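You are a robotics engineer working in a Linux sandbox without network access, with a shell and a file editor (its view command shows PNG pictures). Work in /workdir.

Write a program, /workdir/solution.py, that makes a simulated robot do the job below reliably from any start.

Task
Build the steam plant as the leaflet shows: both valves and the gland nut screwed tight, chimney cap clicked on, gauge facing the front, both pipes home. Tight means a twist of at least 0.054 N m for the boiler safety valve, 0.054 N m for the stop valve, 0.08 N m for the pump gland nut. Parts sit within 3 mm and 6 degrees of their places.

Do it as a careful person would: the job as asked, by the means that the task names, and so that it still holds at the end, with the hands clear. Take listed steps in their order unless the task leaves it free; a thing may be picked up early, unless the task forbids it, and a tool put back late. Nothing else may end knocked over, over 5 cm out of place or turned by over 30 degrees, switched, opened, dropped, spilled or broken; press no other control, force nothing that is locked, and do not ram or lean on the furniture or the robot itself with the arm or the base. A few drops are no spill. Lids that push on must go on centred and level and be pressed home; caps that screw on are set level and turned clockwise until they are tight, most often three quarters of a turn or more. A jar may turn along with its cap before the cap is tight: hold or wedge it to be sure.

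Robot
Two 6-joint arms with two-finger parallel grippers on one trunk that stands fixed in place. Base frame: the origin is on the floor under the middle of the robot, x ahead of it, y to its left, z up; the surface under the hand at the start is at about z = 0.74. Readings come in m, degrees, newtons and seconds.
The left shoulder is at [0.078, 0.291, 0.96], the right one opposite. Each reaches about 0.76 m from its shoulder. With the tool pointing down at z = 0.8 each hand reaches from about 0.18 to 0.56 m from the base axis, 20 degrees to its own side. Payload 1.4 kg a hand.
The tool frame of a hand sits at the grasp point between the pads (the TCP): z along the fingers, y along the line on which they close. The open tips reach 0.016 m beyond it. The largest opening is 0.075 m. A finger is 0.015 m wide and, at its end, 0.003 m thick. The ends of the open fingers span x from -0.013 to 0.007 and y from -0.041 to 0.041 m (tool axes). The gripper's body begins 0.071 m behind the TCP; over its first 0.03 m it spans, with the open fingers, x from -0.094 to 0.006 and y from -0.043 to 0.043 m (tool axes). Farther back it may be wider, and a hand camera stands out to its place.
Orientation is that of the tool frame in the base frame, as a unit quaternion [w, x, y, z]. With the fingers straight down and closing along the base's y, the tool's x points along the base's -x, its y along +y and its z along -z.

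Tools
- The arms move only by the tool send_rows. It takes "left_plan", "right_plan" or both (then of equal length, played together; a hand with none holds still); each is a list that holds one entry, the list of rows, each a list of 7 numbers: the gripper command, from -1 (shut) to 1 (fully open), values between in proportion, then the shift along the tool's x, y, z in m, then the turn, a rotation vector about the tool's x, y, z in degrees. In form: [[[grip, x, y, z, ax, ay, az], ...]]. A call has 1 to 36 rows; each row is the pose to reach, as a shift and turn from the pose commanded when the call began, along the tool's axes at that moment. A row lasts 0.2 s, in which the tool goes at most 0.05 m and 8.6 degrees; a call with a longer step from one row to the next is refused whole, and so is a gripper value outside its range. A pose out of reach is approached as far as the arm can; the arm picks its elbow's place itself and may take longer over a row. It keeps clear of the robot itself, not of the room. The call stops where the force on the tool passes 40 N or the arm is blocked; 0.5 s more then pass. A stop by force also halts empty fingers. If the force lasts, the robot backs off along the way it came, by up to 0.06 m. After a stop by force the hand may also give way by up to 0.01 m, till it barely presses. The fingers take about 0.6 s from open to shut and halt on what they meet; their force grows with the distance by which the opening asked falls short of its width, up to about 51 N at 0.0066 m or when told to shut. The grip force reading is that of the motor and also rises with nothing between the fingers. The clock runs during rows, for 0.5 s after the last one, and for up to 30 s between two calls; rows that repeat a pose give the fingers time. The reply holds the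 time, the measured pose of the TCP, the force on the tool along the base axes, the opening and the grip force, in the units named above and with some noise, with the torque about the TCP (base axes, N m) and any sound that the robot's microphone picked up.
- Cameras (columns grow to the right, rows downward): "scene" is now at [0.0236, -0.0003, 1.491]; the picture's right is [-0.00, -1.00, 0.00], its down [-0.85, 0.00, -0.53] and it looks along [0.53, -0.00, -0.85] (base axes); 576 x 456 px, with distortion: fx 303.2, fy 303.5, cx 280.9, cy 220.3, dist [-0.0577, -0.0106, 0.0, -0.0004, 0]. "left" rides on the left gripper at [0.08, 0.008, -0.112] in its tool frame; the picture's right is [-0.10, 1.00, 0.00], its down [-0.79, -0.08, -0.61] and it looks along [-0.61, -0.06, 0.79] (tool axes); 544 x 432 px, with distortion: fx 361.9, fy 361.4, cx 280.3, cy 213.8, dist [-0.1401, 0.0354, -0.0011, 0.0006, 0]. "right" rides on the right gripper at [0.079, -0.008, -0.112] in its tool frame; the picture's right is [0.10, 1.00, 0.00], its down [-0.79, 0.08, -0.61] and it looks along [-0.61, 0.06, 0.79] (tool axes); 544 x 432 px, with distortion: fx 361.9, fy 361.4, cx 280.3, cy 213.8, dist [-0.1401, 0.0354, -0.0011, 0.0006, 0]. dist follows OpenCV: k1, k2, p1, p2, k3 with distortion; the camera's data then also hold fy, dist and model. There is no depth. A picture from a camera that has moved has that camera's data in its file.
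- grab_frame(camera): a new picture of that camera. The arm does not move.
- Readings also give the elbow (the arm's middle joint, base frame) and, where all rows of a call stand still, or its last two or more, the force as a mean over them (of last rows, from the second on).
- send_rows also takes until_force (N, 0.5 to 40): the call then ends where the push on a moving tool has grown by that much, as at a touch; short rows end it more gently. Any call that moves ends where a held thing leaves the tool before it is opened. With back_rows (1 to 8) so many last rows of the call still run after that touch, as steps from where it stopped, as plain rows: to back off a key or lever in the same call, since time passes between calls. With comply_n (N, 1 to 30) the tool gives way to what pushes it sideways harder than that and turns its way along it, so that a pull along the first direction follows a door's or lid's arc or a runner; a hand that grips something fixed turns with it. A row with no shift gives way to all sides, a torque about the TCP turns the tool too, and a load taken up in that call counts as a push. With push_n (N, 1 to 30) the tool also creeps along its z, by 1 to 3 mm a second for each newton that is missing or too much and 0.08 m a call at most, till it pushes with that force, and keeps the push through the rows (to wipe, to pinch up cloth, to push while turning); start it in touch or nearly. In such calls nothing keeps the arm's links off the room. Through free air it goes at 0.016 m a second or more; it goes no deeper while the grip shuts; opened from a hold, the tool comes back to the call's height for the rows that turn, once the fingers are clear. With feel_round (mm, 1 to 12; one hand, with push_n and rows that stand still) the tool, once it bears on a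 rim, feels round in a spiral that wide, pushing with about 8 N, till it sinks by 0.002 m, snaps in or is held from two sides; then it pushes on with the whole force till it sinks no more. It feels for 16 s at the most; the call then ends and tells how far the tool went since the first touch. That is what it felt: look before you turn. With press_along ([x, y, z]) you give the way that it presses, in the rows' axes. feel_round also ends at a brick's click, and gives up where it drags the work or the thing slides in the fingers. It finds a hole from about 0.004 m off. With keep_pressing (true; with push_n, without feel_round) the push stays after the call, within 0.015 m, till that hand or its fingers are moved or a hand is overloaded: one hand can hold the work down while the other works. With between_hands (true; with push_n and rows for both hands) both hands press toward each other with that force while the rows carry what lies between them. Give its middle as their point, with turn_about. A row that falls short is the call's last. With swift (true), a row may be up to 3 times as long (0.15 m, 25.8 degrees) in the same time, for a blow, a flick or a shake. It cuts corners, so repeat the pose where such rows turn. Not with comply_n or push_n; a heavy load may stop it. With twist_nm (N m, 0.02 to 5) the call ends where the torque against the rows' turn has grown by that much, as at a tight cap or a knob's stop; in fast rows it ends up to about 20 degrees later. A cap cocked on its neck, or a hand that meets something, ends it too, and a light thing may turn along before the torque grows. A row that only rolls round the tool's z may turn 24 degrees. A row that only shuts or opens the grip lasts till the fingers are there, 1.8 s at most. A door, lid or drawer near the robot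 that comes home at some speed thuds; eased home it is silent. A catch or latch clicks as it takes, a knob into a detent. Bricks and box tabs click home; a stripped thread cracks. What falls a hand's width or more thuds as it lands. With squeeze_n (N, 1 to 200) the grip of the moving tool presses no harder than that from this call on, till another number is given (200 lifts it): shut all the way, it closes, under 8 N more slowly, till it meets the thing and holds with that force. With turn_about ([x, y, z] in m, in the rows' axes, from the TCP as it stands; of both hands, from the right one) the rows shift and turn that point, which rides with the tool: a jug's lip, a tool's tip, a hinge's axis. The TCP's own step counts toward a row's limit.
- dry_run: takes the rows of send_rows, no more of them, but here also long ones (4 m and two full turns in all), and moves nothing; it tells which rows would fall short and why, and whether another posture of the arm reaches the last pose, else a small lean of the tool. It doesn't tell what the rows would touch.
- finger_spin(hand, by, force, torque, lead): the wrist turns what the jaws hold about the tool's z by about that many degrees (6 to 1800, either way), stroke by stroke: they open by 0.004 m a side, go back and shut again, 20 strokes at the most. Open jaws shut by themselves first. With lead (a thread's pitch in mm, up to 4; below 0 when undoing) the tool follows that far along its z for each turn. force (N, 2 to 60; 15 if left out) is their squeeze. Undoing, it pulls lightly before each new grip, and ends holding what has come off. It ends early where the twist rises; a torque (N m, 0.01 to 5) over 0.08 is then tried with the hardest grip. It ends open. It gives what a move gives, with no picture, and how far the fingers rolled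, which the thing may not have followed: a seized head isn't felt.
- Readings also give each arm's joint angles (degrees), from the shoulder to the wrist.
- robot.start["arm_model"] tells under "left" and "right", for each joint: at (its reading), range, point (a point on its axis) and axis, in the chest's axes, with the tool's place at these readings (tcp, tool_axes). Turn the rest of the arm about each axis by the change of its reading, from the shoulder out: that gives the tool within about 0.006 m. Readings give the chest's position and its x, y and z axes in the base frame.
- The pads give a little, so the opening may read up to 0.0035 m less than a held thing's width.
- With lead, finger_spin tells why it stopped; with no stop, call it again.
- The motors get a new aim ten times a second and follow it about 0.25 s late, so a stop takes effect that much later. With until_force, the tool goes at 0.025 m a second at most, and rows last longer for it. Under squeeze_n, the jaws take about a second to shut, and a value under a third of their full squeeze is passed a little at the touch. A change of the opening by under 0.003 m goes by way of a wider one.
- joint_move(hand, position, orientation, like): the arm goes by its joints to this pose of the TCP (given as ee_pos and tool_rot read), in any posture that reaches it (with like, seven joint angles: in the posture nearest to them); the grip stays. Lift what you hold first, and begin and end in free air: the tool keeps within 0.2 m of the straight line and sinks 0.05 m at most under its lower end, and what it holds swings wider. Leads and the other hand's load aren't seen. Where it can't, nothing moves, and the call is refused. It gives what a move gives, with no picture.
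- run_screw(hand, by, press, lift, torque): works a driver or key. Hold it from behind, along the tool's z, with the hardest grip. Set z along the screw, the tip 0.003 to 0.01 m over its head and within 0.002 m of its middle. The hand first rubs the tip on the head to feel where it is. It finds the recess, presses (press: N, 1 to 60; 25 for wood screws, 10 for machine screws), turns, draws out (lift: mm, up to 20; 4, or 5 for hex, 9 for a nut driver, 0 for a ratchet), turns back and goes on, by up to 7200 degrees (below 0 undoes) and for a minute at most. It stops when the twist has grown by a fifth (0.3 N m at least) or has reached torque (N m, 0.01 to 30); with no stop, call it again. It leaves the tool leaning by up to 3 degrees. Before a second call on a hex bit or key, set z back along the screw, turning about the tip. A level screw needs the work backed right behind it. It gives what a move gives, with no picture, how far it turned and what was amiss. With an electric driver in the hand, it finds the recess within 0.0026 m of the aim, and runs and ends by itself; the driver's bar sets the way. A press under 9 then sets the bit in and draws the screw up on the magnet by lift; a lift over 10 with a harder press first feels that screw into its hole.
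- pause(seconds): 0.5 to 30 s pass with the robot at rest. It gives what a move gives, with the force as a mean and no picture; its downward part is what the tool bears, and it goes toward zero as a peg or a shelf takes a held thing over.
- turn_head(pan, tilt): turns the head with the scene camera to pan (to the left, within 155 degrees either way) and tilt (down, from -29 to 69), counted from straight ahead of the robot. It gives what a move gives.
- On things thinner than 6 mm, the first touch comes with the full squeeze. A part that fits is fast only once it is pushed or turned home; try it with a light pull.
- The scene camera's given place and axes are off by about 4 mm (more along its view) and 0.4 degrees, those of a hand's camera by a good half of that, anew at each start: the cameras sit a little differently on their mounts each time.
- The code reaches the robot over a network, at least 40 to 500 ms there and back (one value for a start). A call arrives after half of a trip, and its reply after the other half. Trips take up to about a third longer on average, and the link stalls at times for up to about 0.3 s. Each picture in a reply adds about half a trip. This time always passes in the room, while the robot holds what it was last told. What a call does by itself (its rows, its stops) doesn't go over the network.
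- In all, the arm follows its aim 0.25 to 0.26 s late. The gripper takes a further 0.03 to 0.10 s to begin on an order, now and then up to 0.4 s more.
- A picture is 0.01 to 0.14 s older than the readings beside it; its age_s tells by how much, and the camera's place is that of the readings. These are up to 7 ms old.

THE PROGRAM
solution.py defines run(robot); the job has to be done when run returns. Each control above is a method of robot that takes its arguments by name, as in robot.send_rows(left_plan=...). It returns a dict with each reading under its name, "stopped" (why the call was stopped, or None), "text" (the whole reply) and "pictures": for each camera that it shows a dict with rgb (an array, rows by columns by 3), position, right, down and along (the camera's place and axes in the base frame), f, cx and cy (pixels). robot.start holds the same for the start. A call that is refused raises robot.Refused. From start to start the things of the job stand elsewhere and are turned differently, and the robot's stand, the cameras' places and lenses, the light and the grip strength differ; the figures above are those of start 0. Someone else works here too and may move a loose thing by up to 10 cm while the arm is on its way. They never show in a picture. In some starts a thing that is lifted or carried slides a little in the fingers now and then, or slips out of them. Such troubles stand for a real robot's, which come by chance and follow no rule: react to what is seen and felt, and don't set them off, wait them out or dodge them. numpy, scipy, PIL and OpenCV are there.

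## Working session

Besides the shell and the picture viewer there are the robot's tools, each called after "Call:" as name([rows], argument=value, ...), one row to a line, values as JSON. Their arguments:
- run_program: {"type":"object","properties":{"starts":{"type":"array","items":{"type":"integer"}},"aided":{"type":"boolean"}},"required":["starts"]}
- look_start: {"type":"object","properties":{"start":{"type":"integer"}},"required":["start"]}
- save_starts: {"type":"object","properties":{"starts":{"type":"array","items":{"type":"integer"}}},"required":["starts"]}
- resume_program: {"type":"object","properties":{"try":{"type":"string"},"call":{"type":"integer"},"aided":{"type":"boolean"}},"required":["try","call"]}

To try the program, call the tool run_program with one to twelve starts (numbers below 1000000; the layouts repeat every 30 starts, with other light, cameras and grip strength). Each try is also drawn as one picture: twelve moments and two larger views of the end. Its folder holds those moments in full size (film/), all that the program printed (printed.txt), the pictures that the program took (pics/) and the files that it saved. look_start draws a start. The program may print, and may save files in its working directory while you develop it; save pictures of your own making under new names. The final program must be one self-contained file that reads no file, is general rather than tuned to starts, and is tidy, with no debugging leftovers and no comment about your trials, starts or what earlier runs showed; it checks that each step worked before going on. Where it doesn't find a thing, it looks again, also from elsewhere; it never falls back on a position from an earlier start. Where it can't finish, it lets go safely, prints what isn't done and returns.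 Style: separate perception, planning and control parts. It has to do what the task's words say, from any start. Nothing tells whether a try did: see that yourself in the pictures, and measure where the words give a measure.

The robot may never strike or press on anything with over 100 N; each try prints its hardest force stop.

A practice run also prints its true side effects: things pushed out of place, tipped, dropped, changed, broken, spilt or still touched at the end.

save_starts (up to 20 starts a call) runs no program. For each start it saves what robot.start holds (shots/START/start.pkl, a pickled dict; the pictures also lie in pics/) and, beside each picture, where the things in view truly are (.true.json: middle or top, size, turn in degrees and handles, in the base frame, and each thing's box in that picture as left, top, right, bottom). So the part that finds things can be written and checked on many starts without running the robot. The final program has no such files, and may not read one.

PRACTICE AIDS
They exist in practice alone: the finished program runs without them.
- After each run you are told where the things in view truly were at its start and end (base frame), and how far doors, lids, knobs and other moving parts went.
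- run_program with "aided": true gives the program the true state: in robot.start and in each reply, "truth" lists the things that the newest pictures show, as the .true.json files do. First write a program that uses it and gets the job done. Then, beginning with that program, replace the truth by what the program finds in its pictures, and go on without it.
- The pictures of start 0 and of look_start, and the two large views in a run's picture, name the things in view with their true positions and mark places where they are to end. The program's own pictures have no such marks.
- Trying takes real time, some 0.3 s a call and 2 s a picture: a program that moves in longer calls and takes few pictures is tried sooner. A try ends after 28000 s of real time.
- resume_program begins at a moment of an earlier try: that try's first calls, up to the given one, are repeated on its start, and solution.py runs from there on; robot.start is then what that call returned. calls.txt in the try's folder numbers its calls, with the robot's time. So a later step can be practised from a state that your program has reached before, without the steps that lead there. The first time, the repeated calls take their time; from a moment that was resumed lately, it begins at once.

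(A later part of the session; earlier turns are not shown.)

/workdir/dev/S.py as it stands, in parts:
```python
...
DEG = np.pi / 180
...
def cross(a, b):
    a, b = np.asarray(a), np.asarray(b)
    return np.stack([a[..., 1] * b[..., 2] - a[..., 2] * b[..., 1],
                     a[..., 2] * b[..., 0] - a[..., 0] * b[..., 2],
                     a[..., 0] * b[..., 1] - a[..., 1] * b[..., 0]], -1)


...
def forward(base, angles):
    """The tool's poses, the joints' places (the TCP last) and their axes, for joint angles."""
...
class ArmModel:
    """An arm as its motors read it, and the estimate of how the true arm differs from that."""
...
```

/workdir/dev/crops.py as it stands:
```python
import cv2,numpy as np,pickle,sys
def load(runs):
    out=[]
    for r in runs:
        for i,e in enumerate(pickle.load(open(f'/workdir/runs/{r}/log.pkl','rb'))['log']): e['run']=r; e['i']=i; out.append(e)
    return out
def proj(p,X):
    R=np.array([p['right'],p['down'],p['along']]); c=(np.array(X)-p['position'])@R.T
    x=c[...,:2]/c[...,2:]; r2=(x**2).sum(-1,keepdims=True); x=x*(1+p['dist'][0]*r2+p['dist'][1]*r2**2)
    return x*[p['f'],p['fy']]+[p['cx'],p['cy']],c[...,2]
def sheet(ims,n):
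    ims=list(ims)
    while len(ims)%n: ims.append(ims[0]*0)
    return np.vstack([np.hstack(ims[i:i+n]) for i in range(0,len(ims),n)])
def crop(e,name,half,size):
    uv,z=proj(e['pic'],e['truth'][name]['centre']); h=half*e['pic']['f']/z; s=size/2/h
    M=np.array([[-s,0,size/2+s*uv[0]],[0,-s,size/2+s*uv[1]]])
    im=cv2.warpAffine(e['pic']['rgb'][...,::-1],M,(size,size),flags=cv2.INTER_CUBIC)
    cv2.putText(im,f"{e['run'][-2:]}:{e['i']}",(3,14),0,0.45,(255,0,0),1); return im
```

Call:
run_program(starts=[9,12,1,2,3,8,10,15,20,21,24,29], aided=true)

```text
start 9: the program ran to its end; ended at 148 s after 97 calls; force stops 0; side effects: none; picture: runs/010_start9/film.png
truly, at the start (base frame, m): gas burner middle [0.373, -0.049, 0.758], turned -176.0 degrees; firebox middle [0.291, 0.359, 0.775], turned -121.0 degrees; upright boiler middle [0.482, 0.337, 0.799], turned 88.0 degrees; tall chimney middle [0.54, 0.27, 0.786], turned -95.0 degrees; small boiler gauge middle [0.335, 0.135, 0.779], turned -90.0 degrees; feed pump middle [0.379, -0.414, 0.776], turned -129.0 degrees; pump ram middle [0.291, -0.006, 0.755], turned -52.0 degrees; copper feed tank middle [0.419, -0.211, 0.78], turned 3.0 degrees; water strainer middle [0.408, -0.339, 0.762], turned 23.0 degrees; feed tank lid middle [0.266, -0.226, 0.758], turned 49.0 degrees; wide copper pipe middle [0.335, 0.055, 0.782], turned -90.0 degrees; narrow copper pipe middle [0.335, -0.04, 0.776], turned -90.0 degrees; boiler safety valve middle [0.405, 0.27, 0.767], turned -90.0 degrees; stop valve middle [0.482, 0.251, 0.763], turned 37.0 degrees; copper chimney cap middle [0.335, 0.2, 0.757], turned -90.0 degrees; pump gland nut middle [0.346, -0.121, 0.757], turned 129.0 degrees
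truly, at the end (base frame, m): gas burner middle [0.373, -0.049, 0.758], turned -176.0 degrees; firebox middle [0.291, 0.359, 0.775], turned -121.0 degrees; upright boiler middle [0.483, 0.337, 0.799], turned 88.0 degrees; tall chimney middle [0.54, 0.27, 0.786], turned -95.0 degrees; small boiler gauge middle [0.335, 0.135, 0.779], turned -90.0 degrees; feed pump middle [0.379, -0.414, 0.776], turned -129.0 degrees; pump ram middle [0.291, -0.006, 0.755], turned -53.0 degrees; copper feed tank middle [0.419, -0.211, 0.78], turned 3.0 degrees; water strainer middle [0.408, -0.339, 0.762], turned 23.0 degrees; feed tank lid middle [0.266, -0.226, 0.758], turned 49.0 degrees; wide copper pipe middle [0.335, 0.055, 0.782], turned -90.0 degrees; narrow copper pipe middle [0.335, -0.04, 0.776], turned -90.0 degrees; boiler safety valve middle [0.405, 0.27, 0.767], turned -90.0 degrees; stop valve middle [0.482, 0.251, 0.763], turned 37.0 degrees; copper chimney cap middle [0.335, 0.2, 0.757], turned -90.0 degrees; pump gland nut middle [0.346, -0.121, 0.757], turned 129.0 degrees
23  0.85 -0.5  -0.02 -0.09] [0.45, -0.09, 0.41] [0.03, 0.07, 0.0] [ 2.2 -3.1 -2.9] None
5 12 [ 0.18  0.34  0.64 -0.41 -0.   -0.09] [0.94, -0.36, 0.82] [0.01, 0.04, 0.01] [ 1.9 -2.6 -6.9] None
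5 16 [ 0.2   0.38  0.84 -0.52  0.01 -0.09] [-0.46, 0.27, 0.24] [-0.01, 0.01, -0.01] [ 2.6 -3.  -9.8] None
5 20 [ 0.24  0.43  0.59 -0.47 -0.02 -0.08] [-0.91, 0.59, 0.73] [-0.04, 0.03, 0.0] [  1.7  -2.8 -14.4] None
5 12 [ 0.19 -0.29  0.14 -0.09  0.   -0.09] [-0.28, 0.1, -0.73] [-0.01, -0.02, -0.01] [ -1.1  -1.2 -13.6] None
5 4 [ 0.22 -0.67  0.44  0.04  0.01 -0.1 ] [-0.18, 0.3, -1.22] [-0.01, -0.03, 0.01] [-0.1 -1.9 -7.4] None
5 0 [ 0.21 -0.71  0.51  0.02  0.01 -0.  ] [-0.17, 0.27, -0.51] [-0.03, -0.02, 0.0] [ 0.1 -1.9 -3.4] None
5 -4 [ 0.21 -0.51  0.26  0.09  0.   -0.  ] [-0.19, 0.28, -0.78] [-0.02, -0.02, -0.01] [-0.3 -1.6  1.1] None
t: 125.8
left_ee_pos: [0.4763, 0.1088, 0.7704]
left_tool_rot: [0.306, 0.204, 0.927, -0.074]
left_contact_force: [1.8, -1.1, -1.3]
left_torque: [0.03, 0.04, 0.04]
left_finger_gap: 0.0
left_grip_force: 41.8
left_joint angles: [24.3, 36.3, 0.0, 114.0, -7.1, 89.0, -0.2]
left_elbow: [0.221, 0.2271, 1.173]
right_ee_pos: [0.2226, -0.4987, 1.0171]
right_tool_rot: [0.073, 0.415, 0.906, -0.041]
right_contac
35 0 [ 0.19 -0.01 -0.02 -0.06 -0.1   0.  ] [-0.1, 0.05, -0.19] [-0.03, -0.06, -0.02] [-0.9 -0.9 -0.3] None
35 2 [ 0.22  0.31 -0.01 -0.36 -0.09 -0.  ] [0.09, 0.23, 0.8] [0.03, 0.0, -0.02] [-1.1 -1.2 -0.4] None
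35 4 [ 0.2   0.61  0.04 -0.72 -0.1   0.  ] [-0.46, 0.27, 1.93] [-0.01, -0.02, 0.02] [-1.  -1.  -0.5] None
35 6 [ 0.2   0.92  0.1  -1.09 -0.1   0.  ] [-0.56, 0.43, 2.62] [0.01, 0.06, -0.01] [-1.  -1.  -0.6] None
35 8 [ 0.2   1.19  0.16 -1.35 -0.09  0.01] [-0.91, 0.77, 3.51] [-0.01, 0.02, -0.02] [-0.7 -1.2 -0.7] None
35 12 [ 0.18  1.68  0.24 -1.57 -0.1   0.01] [-2.67, 1.36, 4.89] [0.02, 0.07, 0.0] [ 0.7 -1.7 -1. ] None
35 16 [ 0.2   2.15  0.29 -1.61 -0.09  0.01] [-3.11, 1.31, 6.11] [0.03, 0.04, -0.02] [ 2.3 -2.6 -1.2] None
35 20 [ 0.19  2.55  0.36 -1.61 -0.09 -0.08] [-3.41, 1.84, 7.51] [0.03, 0.04, -0.01] [ 4.1 -3.5 -1.8] None
35 12 [ 0.19  1.28  0.23 -0.18 -0.09  0.01] [-2.64, 1.17, 4.19] [-0.04, -0.04, -0.02] [ 4.2 -3.4 -1.4] None
35 4 [ 0.23  0.13  0.08  1.03 -0.08 -0.  ] [0.39, 0.07, 0.15] [-0.05, -0.09, -0.02] [ 3.7 -3.5 -0.7] None
35 0 [ 0.19 -0.26  0.01  0.71 -0.1   0.  ] [0.22, -0.29, -0.59] [0.0, -0.08, -0.01] [ 1.2 -1.9 -0.6] None
35 -4 [ 0.21 -0.44 -0.07 -0.31 -0.1  -0.  ] [0.41, 0.13, -0.9] [0.0, -0.03, 0.03] [-3.4  0.1 -0.3] None

start 12: the program ran to its end; ended at 144 s after 91 calls; force stops 0; side effects: none; picture: runs/010_start12/film.png
truly, at the start (base frame, m): gas burner middle [0.577, 0.196, 0.758], turned 113.0 degrees; firebox middle [0.406, 0.513, 0.766], turned 104.0 degrees; upright boiler middle [0.477, 0.391, 0.799], turned 115.0 degrees; tall chimney middle [0.548, 0.272, 0.786], turned 19.0 degrees; small boiler gauge middle [0.335, 0.135, 0.779], turned -90.0 degrees; feed pump middle [0.475, -0.235, 0.785], turned -39.0 degrees; pump ram middle [0.28, 0.025, 0.754], turned 145.0 degrees; copper feed tank middle [0.645, -0.252, 0.771], turned 20.0 degrees; water strainer middle [0.459, -0.324, 0.762], turned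 -83.0 degrees; feed tank lid middle [0.324, -0.298, 0.76], turned -107.0 degrees; wide copper pipe middle [0.335, 0.055, 0.782], turned -90.0 degrees; narrow copper pipe middle [0.335, -0.04, 0.776], turned -90.0 degrees; boiler safety valve middle [0.405, 0.27, 0.767], turned -90.0 degrees; stop valve middle [0.47, 0.27, 0.763], turned -90.0 degrees; copper chimney cap middle [0.333, 0.212, 0.757], turned 39.0 degrees; pump gland nut middle [0.33, -0.125, 0.757], turned -90.0 degrees
truly, at the end (base frame, m): gas burner middle [0.577, 0.196, 0.758], turned 113.0 degrees; firebox middle [0.406, 0.513, 0.766], turned 104.0 degrees; upright boiler middle [0.477, 0.391, 0.799], turned 115.0 degrees; tall chimney middle [0.548, 0.272, 0.786], turned 19.0 degrees; small boiler gauge middle [0.335, 0.135, 0.779], turned -90.0 degrees; feed pump middle [0.475, -0.235, 0.785], turned -39.0 degrees; pump ram middle [0.28, 0.025, 0.754], turned 145.0 degrees; copper feed tank middle [0.645, -0.252, 0.771], turned 20.0 degrees; water strainer middle [0.459, -0.324, 0.762], turned -83.0 degrees; feed tank lid middle [0.324, -0.298, 0.76], turned -107.0 degrees; wide copper pipe middle [0.335, 0.055, 0.782], turned -90.0 degrees; narrow copper pipe middle [0.335, -0.04, 0.776], turned -90.0 degrees; boiler safety valve middle [0.405, 0.27, 0.767], turned -90.0 degrees; stop valve middle [0.47, 0.27, 0.763], turned -90.0 degrees; copper chimney cap middle [0.333, 0.212, 0.757], turned 39.0 degrees; pump gland nut middle [0.33, -0.125, 0.757], turned -90.0 degrees
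9  0.23 -0.31  0.    0.01] [-0.2, 0.05, 0.74] [0.01, 0.0, -0.02] [ 0.9 -1.3 -3.3] None
5 12 [ 0.12  0.52  0.24 -0.17  0.01  0.01] [-0.2, 0.24, 0.67] [0.03, 0.02, 0.0] [ 1.5 -1.7 -7.1] None
5 16 [ 0.11  0.48  0.29 -0.26  0.01  0.01] [-0.05, -0.03, 0.6] [0.01, 0.01, 0.02] [  1.4  -1.6 -11.2] None
5 20 [ 0.13  0.45  0.08 -0.1   0.02  0.01] [0.29, -0.09, 0.37] [0.01, -0.01, -0.02] [  0.8  -1.5 -16.3] None
5 12 [ 0.13 -0.19 -0.37  0.23  0.01  0.01] [-0.55, 0.18, -1.09] [-0.04, 0.03, -0.03] [ -2.   -0.2 -14.9] None
5 4 [ 0.14 -0.26 -0.23  0.23  0.02 -0.  ] [-0.12, 0.18, -0.73] [-0.01, -0.01, -0.01] [-1.4 -0.6 -6.9] None
5 0 [ 0.18 -0.37 -0.16  0.23 -0.01 -0.1 ] [-0.17, 0.2, -1.18] [0.03, -0.05, -0.01] [-1.5 -0.9 -3.5] None
5 -4 [ 0.12 -0.42 -0.23  0.43  0.01 -0.11] [-0.21, 0.1, -0.93] [0.03, 0.01, -0.03] [-1.  -0.7 -0.2] None
t: 121.4
left_ee_pos: [0.4735, 0.1106, 0.7812]
left_tool_rot: [0.303, 0.207, 0.928, -0.071]
left_contact_force: [0.4, -0.4, -0.3]
left_torque: [0.04, 0.03, 0.03]
left_finger_gap: 0.0
left_grip_force: 42.6
left_joint angles: [24.4, 34.3, 0.0, 114.2, -4.8, 89.2, -0.5]
left_elbow: [0.2141, 0.2301, 1.1781]
right_ee_pos: [0.1706, -0.5106, 1.0446]
right_tool_rot: [0.092, 0.475, 0.874, -0.045]
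right_cont
35 0 [ 0.08  0.   -0.    0.01 -0.07 -0.01] [-0.29, 0.56, -0.21] [-0.05, -0.08, -0.01] [-0.2 -0.4 -0. ] None
35 2 [ 0.08  0.26  0.08 -0.36 -0.07 -0.01] [-0.25, 0.9, 1.28] [-0.01, 0.0, -0.04] [-0.2 -0.4 -0.3] None
35 4 [ 0.09  0.55  0.16 -0.73 -0.07 -0.01] [-0.47, 0.72, 2.02] [0.02, 0.05, 0.0] [-0.2 -0.5 -0.4] None
35 6 [ 0.09  0.79  0.23 -1.02 -0.06 -0.  ] [-1.02, 0.63, 3.57] [0.01, 0.08, -0.04] [-0.1 -0.6 -0.8] None
35 8 [ 0.11  1.07  0.31 -1.38 -0.09  0.  ] [-1.54, 1.23, 4.62] [0.0, 0.04, 0.0] [-0.1 -0.7 -1. ] None
35 12 [ 0.08  1.65  0.31 -1.76 -0.09  0.01] [-1.87, 1.32, 6.62] [0.03, 0.13, -0.01] [ 0.4 -0.7 -1.3] None
35 16 [ 0.09  2.17  0.37 -2.03 -0.09  0.01] [-2.77, 1.67, 7.21] [0.03, 0.09, -0.01] [ 1.4 -1.3 -1.5] None
35 20 [ 0.1   2.7   0.39 -2.25 -0.08  0.01] [-3.44, 2.03, 9.03] [0.02, 0.13, 0.01] [ 2.4 -1.8 -1.8] None
35 12 [ 0.11  1.51  0.22 -0.84 -0.09  0.01] [-2.86, 1.35, 6.09] [-0.01, 0.05, -0.02] [ 2.5 -1.9 -1.1] None
35 4 [ 0.1   0.39 -0.03  0.5  -0.1   0.  ] [-0.57, 0.91, 1.5] [-0.05, -0.04, -0.04] [ 2.4 -1.7 -0.2] None
35 0 [ 0.06 -0.1  -0.1   0.81 -0.08 -0.01] [0.36, 0.21, -0.67] [-0.04, -0.06, -0.04] [ 1.7 -1.1  0.2] None
35 -4 [ 0.11 -0.38 -0.25  0.28 -0.1  -0.  ] [-0.09, 0.42, -0.92] [0.03, -0.04, -0.03] [-1.9  0.2  0.4] None

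start 1: the program ran to its end; ended at 58 s after 38 calls; force stops 0; side effects: none; picture: runs/010_start1/film.png
truly, at the start (base frame, m): gas burner middle [0.612, 0.358, 0.749], turned -67.0 degrees; firebox middle [0.415, 0.308, 0.775], turned 87.0 degrees; upright boiler middle [0.62, 0.248, 0.799], turned 12.0 degrees; tall chimney middle [0.64, 0.17, 0.786], turned -95.0 degrees; small boiler gauge middle [0.448, 0.019, 0.776], turned 155.0 degrees; feed pump middle [0.786, -0.255, 0.776], turned -35.0 degrees; pump ram middle [0.486, -0.263, 0.758], turned 92.0 degrees; copper feed tank middle [0.569, -0.349, 0.78], turned -1.0 degrees; water strainer middle [0.358, -0.299, 0.749], turned 91.0 degrees; feed tank lid middle [0.479, -0.42, 0.753], turned 23.0 degrees; wide copper pipe middle [0.435, -0.045, 0.782], turned -90.0 degrees; narrow copper pipe middle [0.435, -0.14, 0.776], turned -90.0 degrees; boiler safety valve middle [0.527, 0.145, 0.757], turned 44.0 degrees; stop valve middle [0.57, 0.17, 0.763], turned -90.0 degrees; copper chimney cap middle [0.449, 0.085, 0.757], turned -134.0 degrees; pump gland nut middle [0.43, -0.225, 0.757], turned -90.0 degrees
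truly, at the end (base frame, m): gas burner middle [0.612, 0.358, 0.749], turned -67.0 degrees; firebox middle [0.415, 0.308, 0.775], turned 87.0 degrees; upright boiler middle [0.62, 0.248, 0.799], turned 12.0 degrees; tall chimney middle [0.64, 0.17, 0.786], turned -95.0 degrees; small boiler gauge middle [0.448, 0.019, 0.776], turned 155.0 degrees; feed pump middle [0.786, -0.255, 0.776], turned -35.0 degrees; pump ram middle [0.486, -0.263, 0.758], turned 92.0 degrees; copper feed tank middle [0.569, -0.349, 0.78], turned -1.0 degrees; water strainer middle [0.358, -0.299, 0.749], turned 91.0 degrees; feed tank lid middle [0.479, -0.42, 0.753], turned 23.0 degrees; wide copper pipe middle [0.435, -0.045, 0.782], turned -90.0 degrees; narrow copper pipe middle [0.435, -0.14, 0.776], turned -90.0 degrees; boiler safety valve middle [0.527, 0.145, 0.757], turned 44.0 degrees; stop valve middle [0.57, 0.17, 0.763], turned -90.0 degrees; copper chimney cap middle [0.449, 0.085, 0.757], turned -134.0 degrees; pump gland nut middle [0.43, -0.225, 0.757], turned -90.0 degrees

start 2: the program ran to its end; ended at 53 s after 38 calls; force stops 0; side effects: none; picture: runs/010_start2/film.png
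truly, at the start (base frame, m): gas burner middle [0.313, -0.035, 0.749], turned 10.0 degrees; firebox middle [0.377, 0.346, 0.775], turned -163.0 degrees; upright boiler middle [0.559, 0.506, 0.775], turned 172.0 degrees; tall chimney middle [0.605, 0.282, 0.786], turned 46.0 degrees; small boiler gauge middle [0.385, 0.135, 0.779], turned -90.0 degrees; feed pump middle [0.565, -0.117, 0.785], turned -64.0 degrees; pump ram middle [0.488, -0.251, 0.758], turned -7.0 degrees; copper feed tank middle [0.601, -0.253, 0.78], turned -45.0 degrees; water strainer middle [0.309, -0.136, 0.762], turned -9.0 degrees; feed tank lid middle [0.425, -0.285, 0.762], turned -42.0 degrees; wide copper pipe middle [0.385, 0.055, 0.782], turned -90.0 degrees; narrow copper pipe middle [0.385, -0.04, 0.776], turned -90.0 degrees; boiler safety valve middle [0.466, 0.302, 0.757], turned -13.0 degrees; stop valve middle [0.52, 0.27, 0.763], turned -90.0 degrees; copper chimney cap middle [0.372, 0.201, 0.757], turned -169.0 degrees; pump gland nut middle [0.386, -0.136, 0.757], turned -76.0 degrees
truly, at the end (base frame, m): gas burner middle [0.313, -0.035, 0.749], turned 10.0 degrees; firebox middle [0.377, 0.346, 0.775], turned -163.0 degrees; upright boiler middle [0.559, 0.506, 0.775], turned 172.0 degrees; tall chimney middle [0.605, 0.282, 0.786], turned 46.0 degrees; small boiler gauge middle [0.385, 0.135, 0.779], turned -90.0 degrees; feed pump middle [0.565, -0.117, 0.785], turned -64.0 degrees; pump ram middle [0.488, -0.251, 0.758], turned -7.0 degrees; copper feed tank middle [0.601, -0.253, 0.78], turned -45.0 degrees; water strainer middle [0.309, -0.136, 0.762], turned -9.0 degrees; feed tank lid middle [0.425, -0.285, 0.762], turned -42.0 degrees; wide copper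 pipe middle [0.385, 0.055, 0.782], turned -90.0 degrees; narrow copper pipe middle [0.385, -0.04, 0.776], turned -90.0 degrees; boiler safety valve middle [0.466, 0.302, 0.757], turned -13.0 degrees; stop valve middle [0.52, 0.27, 0.763], turned -90.0 degrees; copper chimney cap middle [0.372, 0.201, 0.757], turned -169.0 degrees; pump gland nut middle [0.386, -0.136, 0.757], turned -76.0 degrees

start 3: the program ran to its end; ended at 50 s after 38 calls; force stops 0; side effects: none; picture: runs/010_start3/film.png
truly, at the start (base frame, m): gas burner middle [0.312, 0.079, 0.749], turned -162.0 degrees; firebox middle [0.602, 0.362, 0.766], turned 81.0 degrees; upright boiler middle [0.619, 0.254, 0.799], turned 160.0 degrees; tall chimney middle [0.59, 0.17, 0.786], turned -95.0 degrees; small boiler gauge middle [0.403, 0.071, 0.756], turned -68.0 degrees; feed pump middle [0.499, -0.213, 0.785], turned 9.0 degrees; pump ram middle [0.453, -0.276, 0.758], turned -157.0 degrees; copper feed tank middle [0.654, -0.344, 0.777], turned -130.0 degrees; water strainer middle [0.452, -0.37, 0.771], turned 115.0 degrees; feed tank lid middle [0.533, -0.369, 0.762], turned 142.0 degrees; wide copper pipe middle [0.385, -0.045, 0.782], turned -90.0 degrees; narrow copper pipe middle [0.385, -0.14, 0.776], turned -90.0 degrees; boiler safety valve middle [0.463, 0.19, 0.764], turned 172.0 degrees; stop valve middle [0.52, 0.17, 0.763], turned -90.0 degrees; copper chimney cap middle [0.382, 0.102, 0.757], turned -90.0 degrees; pump gland nut middle [0.38, -0.225, 0.757], turned -90.0 degrees
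truly, at the end (base frame, m): gas burner middle [0.312, 0.079, 0.749], turned -162.0 degrees; firebox middle [0.602, 0.362, 0.766], turned 81.0 degrees; upright boiler middle [0.619, 0.254, 0.799], turned 160.0 degrees; tall chimney middle [0.59, 0.17, 0.786], turned -95.0 degrees; small boiler gauge middle [0.403, 0.071, 0.756], turned -68.0 degrees; feed pump middle [0.499, -0.213, 0.785], turned 9.0 degrees; pump ram middle [0.453, -0.276, 0.758], turned -157.0 degrees; copper feed tank middle [0.654, -0.344, 0.777], turned -130.0 degrees; water strainer middle [0.452, -0.37, 0.771], turned 115.0 degrees; feed tank lid middle [0.533, -0.369, 0.762], turned 142.0 degrees; wide copper pipe middle [0.385, -0.045, 0.782], turned -90.0 degrees; narrow copper pipe middle [0.385, -0.14, 0.776], turned -90.0 degrees; boiler safety valve middle [0.463, 0.19, 0.764], turned 172.0 degrees; stop valve middle [0.52, 0.17, 0.763], turned -90.0 degrees; copper chimney cap middle [0.382, 0.102, 0.757], turned -90.0 degrees; pump gland nut middle [0.38, -0.225, 0.757], turned -90.0 degrees

start 8: the program ran to its end; ended at 50 s after 38 calls; force stops 0; side effects: none; picture: runs/010_start8/film.png
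truly, at the start (base frame, m): gas burner middle [0.33, 0.363, 0.756], turned 18.0 degrees; firebox middle [0.628, 0.442, 0.775], turned 124.0 degrees; upright boiler middle [0.616, 0.598, 0.79], turned 4.0 degrees; tall chimney middle [0.59, 0.37, 0.786], turned -95.0 degrees; small boiler gauge middle [0.442, 0.127, 0.761], turned 97.0 degrees; feed pump middle [0.662, -0.099, 0.781], turned -83.0 degrees; pump ram middle [0.602, 0.115, 0.758], turned 20.0 degrees; copper feed tank middle [0.487, -0.246, 0.771], turned -93.0 degrees; water strainer middle [0.451, -0.134, 0.771], turned 66.0 degrees; feed tank lid middle [0.35, -0.223, 0.753], turned -122.0 degrees; wide copper pipe middle [0.385, 0.155, 0.782], turned -90.0 degrees; narrow copper pipe middle [0.385, 0.06, 0.776], turned -90.0 degrees; boiler safety valve middle [0.455, 0.37, 0.767], turned -90.0 degrees; stop valve middle [0.504, 0.37, 0.763], turned 111.0 degrees; copper chimney cap middle [0.385, 0.3, 0.757], turned -90.0 degrees; pump gland nut middle [0.368, -0.037, 0.757], turned -92.0 degrees
truly, at the end (base frame, m): gas burner middle [0.33, 0.363, 0.756], turned 18.0 degrees; firebox middle [0.628, 0.442, 0.775], turned 124.0 degrees; upright boiler middle [0.616, 0.598, 0.79], turned 4.0 degrees; tall chimney middle [0.59, 0.37, 0.786], turned -95.0 degrees; small boiler gauge middle [0.442, 0.127, 0.761], turned 97.0 degrees; feed pump middle [0.662, -0.099, 0.781], turned -83.0 degrees; pump ram middle [0.602, 0.115, 0.758], turned 20.0 degrees; copper feed tank middle [0.487, -0.246, 0.771], turned -93.0 degrees; water strainer middle [0.451, -0.134, 0.771], turned 66.0 degrees; feed tank lid middle [0.35, -0.223, 0.753], turned -122.0 degrees; wide copper pipe middle [0.385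, 0.155, 0.782], turned -90.0 degrees; narrow copper pipe middle [0.385, 0.06, 0.776], turned -90.0 degrees; boiler safety valve middle [0.455, 0.37, 0.767], turned -90.0 degrees; stop valve middle [0.504, 0.37, 0.763], turned 111.0 degrees; copper chimney cap middle [0.385, 0.3, 0.757], turned -90.0 degrees; pump gland nut middle [0.368, -0.037, 0.757], turned -92.0 degrees

start 10: the program ran to its end; ended at 56 s after 38 calls; force stops 0; side effects: none; picture: runs/010_start10/film.png
truly, at the start (base frame, m): gas burner middle [0.367, 0.407, 0.753], turned 67.0 degrees; firebox middle [0.611, 0.609, 0.766], turned 0.0 degrees; upright boiler middle [0.715, 0.459, 0.796], turned 136.0 degrees; tall chimney middle [0.626, 0.376, 0.786], turned 61.0 degrees; small boiler gauge middle [0.435, 0.235, 0.779], turned -90.0 degrees; feed pump middle [0.51, -0.124, 0.785], turned 71.0 degrees; pump ram middle [0.361, 0.072, 0.783], turned 58.0 degrees; copper feed tank middle [0.666, -0.066, 0.78], turned -64.0 degrees; water strainer middle [0.615, -0.217, 0.762], turned 16.0 degrees; feed tank lid middle [0.422, -0.123, 0.762], turned 7.0 degrees; wide copper pipe middle [0.435, 0.155, 0.782], turned -90.0 degrees; narrow copper pipe middle [0.435, 0.06, 0.776], turned -90.0 degrees; boiler safety valve middle [0.505, 0.37, 0.767], turned -90.0 degrees; stop valve middle [0.57, 0.37, 0.763], turned -90.0 degrees; copper chimney cap middle [0.435, 0.3, 0.757], turned -90.0 degrees; pump gland nut middle [0.46, -0.007, 0.757], turned 99.0 degrees
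truly, at the end (base frame, m): gas burner middle [0.367, 0.407, 0.753], turned 67.0 degrees; firebox middle [0.611, 0.609, 0.766], turned 0.0 degrees; upright boiler middle [0.715, 0.459, 0.796], turned 136.0 degrees; tall chimney middle [0.626, 0.376, 0.786], turned 61.0 degrees; small boiler gauge middle [0.435, 0.235, 0.779], turned -90.0 degrees; feed pump middle [0.51, -0.124, 0.785], turned 71.0 degrees; pump ram middle [0.361, 0.072, 0.783], turned 58.0 degrees; copper feed tank middle [0.666, -0.066, 0.78], turned -64.0 degrees; water strainer middle [0.615, -0.217, 0.762], turned 16.0 degrees; feed tank lid middle [0.422, -0.123, 0.762], turned 7.0 degrees; wide copper pipe middle [0.435, 0.155, 0.782], turned -90.0 degrees; narrow copper pipe middle [0.435, 0.06, 0.776], turned -90.0 degrees; boiler safety valve middle [0.505, 0.37, 0.767], turned -90.0 degrees; stop valve middle [0.57, 0.37, 0.763], turned -90.0 degrees; copper chimney cap middle [0.435, 0.3, 0.757], turned -90.0 degrees; pump gland nut middle [0.46, -0.007, 0.757], turned 99.0 degrees

start 15: the program ran to its end; ended at 51 s after 38 calls; force stops 0; side effects: none; picture: runs/010_start15/film.png
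truly, at the start (base frame, m): gas burner middle [0.561, 0.142, 0.758], turned 30.0 degrees; firebox middle [0.314, 0.23, 0.775], turned 60.0 degrees; upright boiler middle [0.459, 0.312, 0.799], turned 26.0 degrees; tall chimney middle [0.54, 0.22, 0.786], turned -95.0 degrees; small boiler gauge middle [0.357, 0.042, 0.756], turned 16.0 degrees; feed pump middle [0.502, -0.182, 0.785], turned -61.0 degrees; pump ram middle [0.603, -0.066, 0.783], turned -149.0 degrees; copper feed tank middle [0.578, -0.279, 0.78], turned -178.0 degrees; water strainer middle [0.427, -0.316, 0.771], turned 177.0 degrees; feed tank lid middle [0.272, -0.335, 0.759], turned -48.0 degrees; wide copper pipe middle [0.335, 0.005, 0.782], turned -90.0 degrees; narrow copper pipe middle [0.335, -0.09, 0.776], turned -90.0 degrees; boiler safety valve middle [0.405, 0.22, 0.767], turned -90.0 degrees; stop valve middle [0.46, 0.21, 0.763], turned -14.0 degrees; copper chimney cap middle [0.331, 0.13, 0.757], turned -98.0 degrees; pump gland nut middle [0.345, -0.194, 0.757], turned -128.0 degrees
truly, at the end (base frame, m): gas burner middle [0.561, 0.142, 0.758], turned 30.0 degrees; firebox middle [0.314, 0.23, 0.775], turned 60.0 degrees; upright boiler middle [0.459, 0.312, 0.799], turned 26.0 degrees; tall chimney middle [0.54, 0.22, 0.786], turned -95.0 degrees; small boiler gauge middle [0.357, 0.042, 0.756], turned 16.0 degrees; feed pump middle [0.502, -0.182, 0.785], turned -61.0 degrees; pump ram middle [0.603, -0.066, 0.783], turned -149.0 degrees; copper feed tank middle [0.578, -0.279, 0.78], turned -178.0 degrees; water strainer middle [0.427, -0.316, 0.771], turned 177.0 degrees; feed tank lid middle [0.272, -0.335, 0.759], turned -48.0 degrees; wide copper pipe middle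 [0.335, 0.005, 0.782], turned -90.0 degrees; narrow copper pipe middle [0.335, -0.09, 0.776], turned -90.0 degrees; boiler safety valve middle [0.405, 0.22, 0.767], turned -90.0 degrees; stop valve middle [0.46, 0.21, 0.763], turned -14.0 degrees; copper chimney cap middle [0.331, 0.13, 0.757], turned -98.0 degrees; pump gland nut middle [0.345, -0.194, 0.757], turned -128.0 degrees

start 20: the program ran to its end; ended at 63 s after 38 calls; force stops 0; side effects: none; picture: runs/010_start20/film.png
truly, at the start (base frame, m): gas burner middle [0.421, 0.157, 0.754], turned 7.0 degrees; firebox middle [0.451, 0.361, 0.771], turned -1.0 degrees; upright boiler middle [0.677, 0.304, 0.799], turned 172.0 degrees; tall chimney middle [0.69, 0.17, 0.786], turned -95.0 degrees; small boiler gauge middle [0.503, 0.047, 0.776], turned 116.0 degrees; feed pump middle [0.41, -0.065, 0.781], turned -173.0 degrees; pump ram middle [0.555, -0.292, 0.758], turned -43.0 degrees; copper feed tank middle [0.677, -0.406, 0.777], turned 75.0 degrees; water strainer middle [0.444, -0.006, 0.771], turned 14.0 degrees; feed tank lid middle [0.521, -0.398, 0.76], turned -152.0 degrees; wide copper pipe middle [0.485, -0.045, 0.782], turned -90.0 degrees; narrow copper pipe middle [0.485, -0.14, 0.776], turned -90.0 degrees; boiler safety valve middle [0.555, 0.17, 0.767], turned -90.0 degrees; stop valve middle [0.606, 0.18, 0.763], turned -6.0 degrees; copper chimney cap middle [0.485, 0.1, 0.757], turned -90.0 degrees; pump gland nut middle [0.48, -0.225, 0.757], turned -90.0 degrees
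truly, at the end (base frame, m): gas burner middle [0.421, 0.157, 0.754], turned 7.0 degrees; firebox middle [0.451, 0.361, 0.771], turned -1.0 degrees; upright boiler middle [0.677, 0.304, 0.799], turned 172.0 degrees; tall chimney middle [0.69, 0.17, 0.786], turned -95.0 degrees; small boiler gauge middle [0.503, 0.047, 0.776], turned 116.0 degrees; feed pump middle [0.41, -0.065, 0.781], turned -173.0 degrees; pump ram middle [0.555, -0.292, 0.758], turned -43.0 degrees; copper feed tank middle [0.677, -0.406, 0.777], turned 75.0 degrees; water strainer middle [0.444, -0.006, 0.771], turned 14.0 degrees; feed tank lid middle [0.521, -0.398, 0.76], turned -152.0 degrees; wide copper pipe middle [0.485, -0.045, 0.782], turned -90.0 degrees; narrow copper pipe middle [0.485, -0.14, 0.776], turned -90.0 degrees; boiler safety valve middle [0.555, 0.17, 0.767], turned -90.0 degrees; stop valve middle [0.606, 0.18, 0.763], turned -6.0 degrees; copper chimney cap middle [0.485, 0.1, 0.757], turned -90.0 degrees; pump gland nut middle [0.48, -0.225, 0.757], turned -90.0 degrees

start 21: the program ran to its end; ended at 58 s after 38 calls; force stops 0; side effects: none; picture: runs/010_start21/film.png
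truly, at the start (base frame, m): gas burner middle [0.533, 0.404, 0.758], turned 162.0 degrees; firebox middle [0.517, 0.497, 0.772], turned 30.0 degrees; upright boiler middle [0.654, 0.551, 0.775], turned -12.0 degrees; tall chimney middle [0.59, 0.32, 0.786], turned -95.0 degrees; small boiler gauge middle [0.385, 0.185, 0.779], turned -90.0 degrees; feed pump middle [0.45, -0.086, 0.785], turned -127.0 degrees; pump ram middle [0.455, -0.186, 0.758], turned -61.0 degrees; copper feed tank middle [0.589, -0.221, 0.78], turned 42.0 degrees; water strainer middle [0.308, 0.003, 0.749], turned -91.0 degrees; feed tank lid middle [0.328, -0.227, 0.761], turned 128.0 degrees; wide copper pipe middle [0.385, 0.105, 0.782], turned -90.0 degrees; narrow copper pipe middle [0.385, 0.01, 0.776], turned -90.0 degrees; boiler safety valve middle [0.455, 0.32, 0.767], turned -90.0 degrees; stop valve middle [0.538, 0.331, 0.763], turned -176.0 degrees; copper chimney cap middle [0.399, 0.268, 0.757], turned 87.0 degrees; pump gland nut middle [0.38, -0.075, 0.757], turned -90.0 degrees
truly, at the end (base frame, m): gas burner middle [0.533, 0.404, 0.758], turned 162.0 degrees; firebox middle [0.517, 0.497, 0.772], turned 30.0 degrees; upright boiler middle [0.654, 0.551, 0.775], turned -12.0 degrees; tall chimney middle [0.59, 0.32, 0.786], turned -95.0 degrees; small boiler gauge middle [0.385, 0.185, 0.779], turned -90.0 degrees; feed pump middle [0.45, -0.086, 0.785], turned -127.0 degrees; pump ram middle [0.455, -0.186, 0.758], turned -61.0 degrees; copper feed tank middle [0.589, -0.221, 0.78], turned 42.0 degrees; water strainer middle [0.308, 0.003, 0.749], turned -91.0 degrees; feed tank lid middle [0.328, -0.227, 0.761], turned 128.0 degrees; wide copper pipe middle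 [0.385, 0.105, 0.782], turned -90.0 degrees; narrow copper pipe middle [0.385, 0.01, 0.776], turned -90.0 degrees; boiler safety valve middle [0.455, 0.32, 0.767], turned -90.0 degrees; stop valve middle [0.538, 0.331, 0.763], turned -176.0 degrees; copper chimney cap middle [0.399, 0.268, 0.757], turned 87.0 degrees; pump gland nut middle [0.38, -0.075, 0.757], turned -90.0 degrees

start 24: the program ran to its end; ended at 64 s after 38 calls; force stops 0; side effects: none; picture: runs/010_start24/film.png
truly, at the start (base frame, m): gas burner middle [0.277, 0.284, 0.755], turned 106.0 degrees; firebox middle [0.329, 0.446, 0.772], turned 45.0 degrees; upright boiler middle [0.518, 0.416, 0.799], turned 175.0 degrees; tall chimney middle [0.54, 0.27, 0.786], turned -95.0 degrees; small boiler gauge middle [0.335, 0.135, 0.779], turned -90.0 degrees; feed pump middle [0.42, -0.367, 0.776], turned 96.0 degrees; pump ram middle [0.603, 0.032, 0.749], turned 6.0 degrees; copper feed tank middle [0.543, -0.322, 0.771], turned -39.0 degrees; water strainer middle [0.549, -0.002, 0.771], turned -53.0 degrees; feed tank lid middle [0.299, -0.379, 0.753], turned 143.0 degrees; wide copper pipe middle [0.335, 0.055, 0.782], turned -90.0 degrees; narrow copper pipe middle [0.335, -0.04, 0.776], turned -90.0 degrees; boiler safety valve middle [0.416, 0.304, 0.757], turned 179.0 degrees; stop valve middle [0.47, 0.27, 0.763], turned -90.0 degrees; copper chimney cap middle [0.335, 0.2, 0.757], turned -90.0 degrees; pump gland nut middle [0.314, -0.139, 0.757], turned 40.0 degrees
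truly, at the end (base frame, m): gas burner middle [0.277, 0.284, 0.755], turned 106.0 degrees; firebox middle [0.329, 0.446, 0.772], turned 45.0 degrees; upright boiler middle [0.518, 0.416, 0.799], turned 175.0 degrees; tall chimney middle [0.54, 0.27, 0.786], turned -95.0 degrees; small boiler gauge middle [0.335, 0.135, 0.779], turned -90.0 degrees; feed pump middle [0.42, -0.367, 0.776], turned 96.0 degrees; pump ram middle [0.603, 0.032, 0.749], turned 6.0 degrees; copper feed tank middle [0.543, -0.322, 0.771], turned -39.0 degrees; water strainer middle [0.549, -0.002, 0.771], turned -53.0 degrees; feed tank lid middle [0.299, -0.379, 0.753], turned 143.0 degrees; wide copper pipe middle [0.335, 0.055, 0.782], turned -90.0 degrees; narrow copper pipe middle [0.335, -0.04, 0.776], turned -90.0 degrees; boiler safety valve middle [0.416, 0.304, 0.757], turned 179.0 degrees; stop valve middle [0.47, 0.27, 0.763], turned -90.0 degrees; copper chimney cap middle [0.335, 0.2, 0.757], turned -90.0 degrees; pump gland nut middle [0.314, -0.139, 0.757], turned 40.0 degrees

start 29: the program ran to its end; ended at 59 s after 38 calls; force stops 0; side effects: none; picture: runs/010_start29/film.png
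truly, at the start (base frame, m): gas burner middle [0.512, 0.514, 0.749], turned 123.0 degrees; firebox middle [0.386, 0.454, 0.775], turned -131.0 degrees; upright boiler middle [0.653, 0.457, 0.796], turned -3.0 degrees; tall chimney middle [0.577, 0.331, 0.786], turned 162.0 degrees; small boiler gauge middle [0.334, 0.175, 0.756], turned -77.0 degrees; feed pump middle [0.65, 0.02, 0.783], turned 92.0 degrees; pump ram middle [0.6, -0.154, 0.758], turned 148.0 degrees; copper feed tank middle [0.605, -0.269, 0.776], turned 156.0 degrees; water strainer middle [0.314, -0.056, 0.762], turned 175.0 degrees; feed tank lid middle [0.316, 0.085, 0.758], turned -5.0 degrees; wide copper pipe middle [0.385, 0.105, 0.782], turned -90.0 degrees; narrow copper pipe middle [0.385, 0.01, 0.776], turned -90.0 degrees; boiler safety valve middle [0.455, 0.32, 0.767], turned -90.0 degrees; stop valve middle [0.52, 0.32, 0.763], turned -90.0 degrees; copper chimney cap middle [0.385, 0.25, 0.757], turned -90.0 degrees; pump gland nut middle [0.368, -0.065, 0.757], turned -138.0 degrees
truly, at the end (base frame, m): gas burner middle [0.512, 0.514, 0.749], turned 123.0 degrees; firebox middle [0.386, 0.454, 0.775], turned -131.0 degrees; upright boiler middle [0.653, 0.457, 0.796], turned -3.0 degrees; tall chimney middle [0.577, 0.331, 0.786], turned 162.0 degrees; small boiler gauge middle [0.334, 0.175, 0.756], turned -77.0 degrees; feed pump middle [0.65, 0.02, 0.783], turned 92.0 degrees; pump ram middle [0.6, -0.154, 0.758], turned 148.0 degrees; copper feed tank middle [0.605, -0.269, 0.776], turned 156.0 degrees; water strainer middle [0.314, -0.056, 0.762], turned 175.0 degrees; feed tank lid middle [0.316, 0.085, 0.758], turned -5.0 degrees; wide copper pipe middle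 [0.385, 0.105, 0.782], turned -90.0 degrees; narrow copper pipe middle [0.385, 0.01, 0.776], turned -90.0 degrees; boiler safety valve middle [0.455, 0.32, 0.767], turned -90.0 degrees; stop valve middle [0.52, 0.32, 0.763], turned -90.0 degrees; copper chimney cap middle [0.385, 0.25, 0.757], turned -90.0 degrees; pump gland nut middle [0.368, -0.065, 0.757], turned -138.0 degrees
```

```bash
cd /workdir/dev
python3 - <<'E'
from viz import *
import pickle
ims=[]
for s in (9,12):
    D=pickle.load(open(f'/workdir/runs/010_start{s}/rec.pkl','rb')); A=ArmModel('left',D['start'])
    for p,d,c,a,F,M,st in D['extra']:
        if p==35 and d>=4:
            T,P,X=forward(A.base,a); J=np.c_[cross(X,P[-1]-P[:-1]),X]; print(d,((c-a)/DEG)[1:4],(-J@np.r_[F,M])[1:4],(-J@np.r_[F,M]/(c-a))[1:4])
    for n,k,r in D['log'][D['n']:]:
        if n=='grab_frame': ims.append(r['pictures'][k['camera']]['rgb'][::-1,::-1,::-1])
    for n,k,r in D['log'][D['n']:]:
        if 'short' in r['text'] or 'reach' in r['text']: print([l for l in r['text'].split('\n') if 'short' in l or 'reach' in l],r['stopped'])
    print(len(ims))
pickle.dump(ims,open('/tmp/ims.pkl','wb'))
cv2.imwrite('/tmp/a.png',sheet([np.uint8(255*(im/255.)**0.7) for im in ims[:12]],4)[:,:])
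E
grep -v "^[0-9]" ../runs/010_start9/printed.txt | head -12;  grep -v "^[0-9]" ../runs/010_start12/printed.txt | head -8
```

```text
4 [ 0.61  0.04 -0.72] [0.77 0.35 0.11] [ 71.87 458.92  -9.06]
6 [ 0.92  0.1  -1.09] [0.96 0.4  0.07] [ 59.75 240.37  -3.87]
8 [ 1.19  0.16 -1.35] [1.3  0.51 0.11] [ 62.81 184.94  -4.86]
12 [ 1.68  0.24 -1.57] [ 1.51  0.1  -0.19] [51.48 23.89  6.9 ]
16 [ 2.15  0.29 -1.61] [ 2.    0.32 -0.1 ] [53.28 64.92  3.58]
20 [ 2.55  0.36 -1.61] [ 2.54  0.53 -0.04] [57.01 84.78  1.25]
12 [ 1.28  0.23 -0.18] [ 1.36  0.08 -0.1 ] [60.92 20.58 30.99]
4 [0.13 0.08 1.03] [0.23 0.28 0.19] [100.46 201.09  10.54]
12
4 [ 0.55  0.16 -0.73] [0.69 0.24 0.  ] [71.98 81.84 -0.2 ]
6 [ 0.79  0.23 -1.02] [1.26 0.47 0.04] [ 91.79 115.47  -2.45]
8 [ 1.07  0.31 -1.38] [1.63 0.52 0.04] [87.54 96.67 -1.56]
12 [ 1.65  0.31 -1.76] [2.35 0.87 0.09] [ 81.74 160.05  -2.91]
16 [ 2.17  0.37 -2.03] [ 2.47  0.7  -0.01] [ 65.26 106.81   0.33]
20 [ 2.7   0.39 -2.25] [3.11 0.89 0.  ] [ 65.86 130.43  -0.05]
12 [ 1.51  0.22 -0.84] [ 2.06  0.46 -0.06] [ 78.23 119.54   4.01]
4 [ 0.39 -0.03  0.5 ] [0.55 0.13 0.03] [  80.34 -289.77    3.11]
['right hand out of reach, approached as far as the arm can: row 6 (row 6: joint 4 at its end (1 is at the shoulder); short by 0.043 m and 6.0 degrees)'] None
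21
[ 0.44184577 -0.2109492   0.84895204] 19.870004264785308
[ 0.40872797 -0.21916869  0.84546999] 33.427020623035816
[ 0.44050522 -0.21128191  0.83749688] 45.52781030064932
[ 0.39805951 -0.4265963   0.84495204] 26.012057466295605
[ 0.36592396 -0.41512219  0.84146999] 37.89244942616518
[ 0.39675872 -0.42613185  0.83349688] 49.81452903014357
t: 100.2
left_ee_pos: [0.4696, 0.1176, 0.7967]
left_tool_rot: [0.041, 0.215, 0.976, -0.011]
left_contact_force: [-6.2, 2.0, 0.4]
left_torque: [0.01, -0.02, 0.0]
left_finger_gap: 0.0
[ 0.66771918 -0.25269806  0.83981225] -16.103033138348707
[ 0.63372197 -0.25549291  0.83636562] -16.105926716511924
[ 0.66636507 -0.25280938  0.82846545] -16.112489195245917
[ 0.49770906 -0.23402694  0.85381225] 4.438007082594546
[ 0.46400909 -0.23931209  0.85036562] 24.582087656552044
[ 0.4963668  -0.23423744  0.84246545] 37.18310349684753
t: 95.6
left_ee_pos: [0.4707, 0.1167, 0.7992]
```

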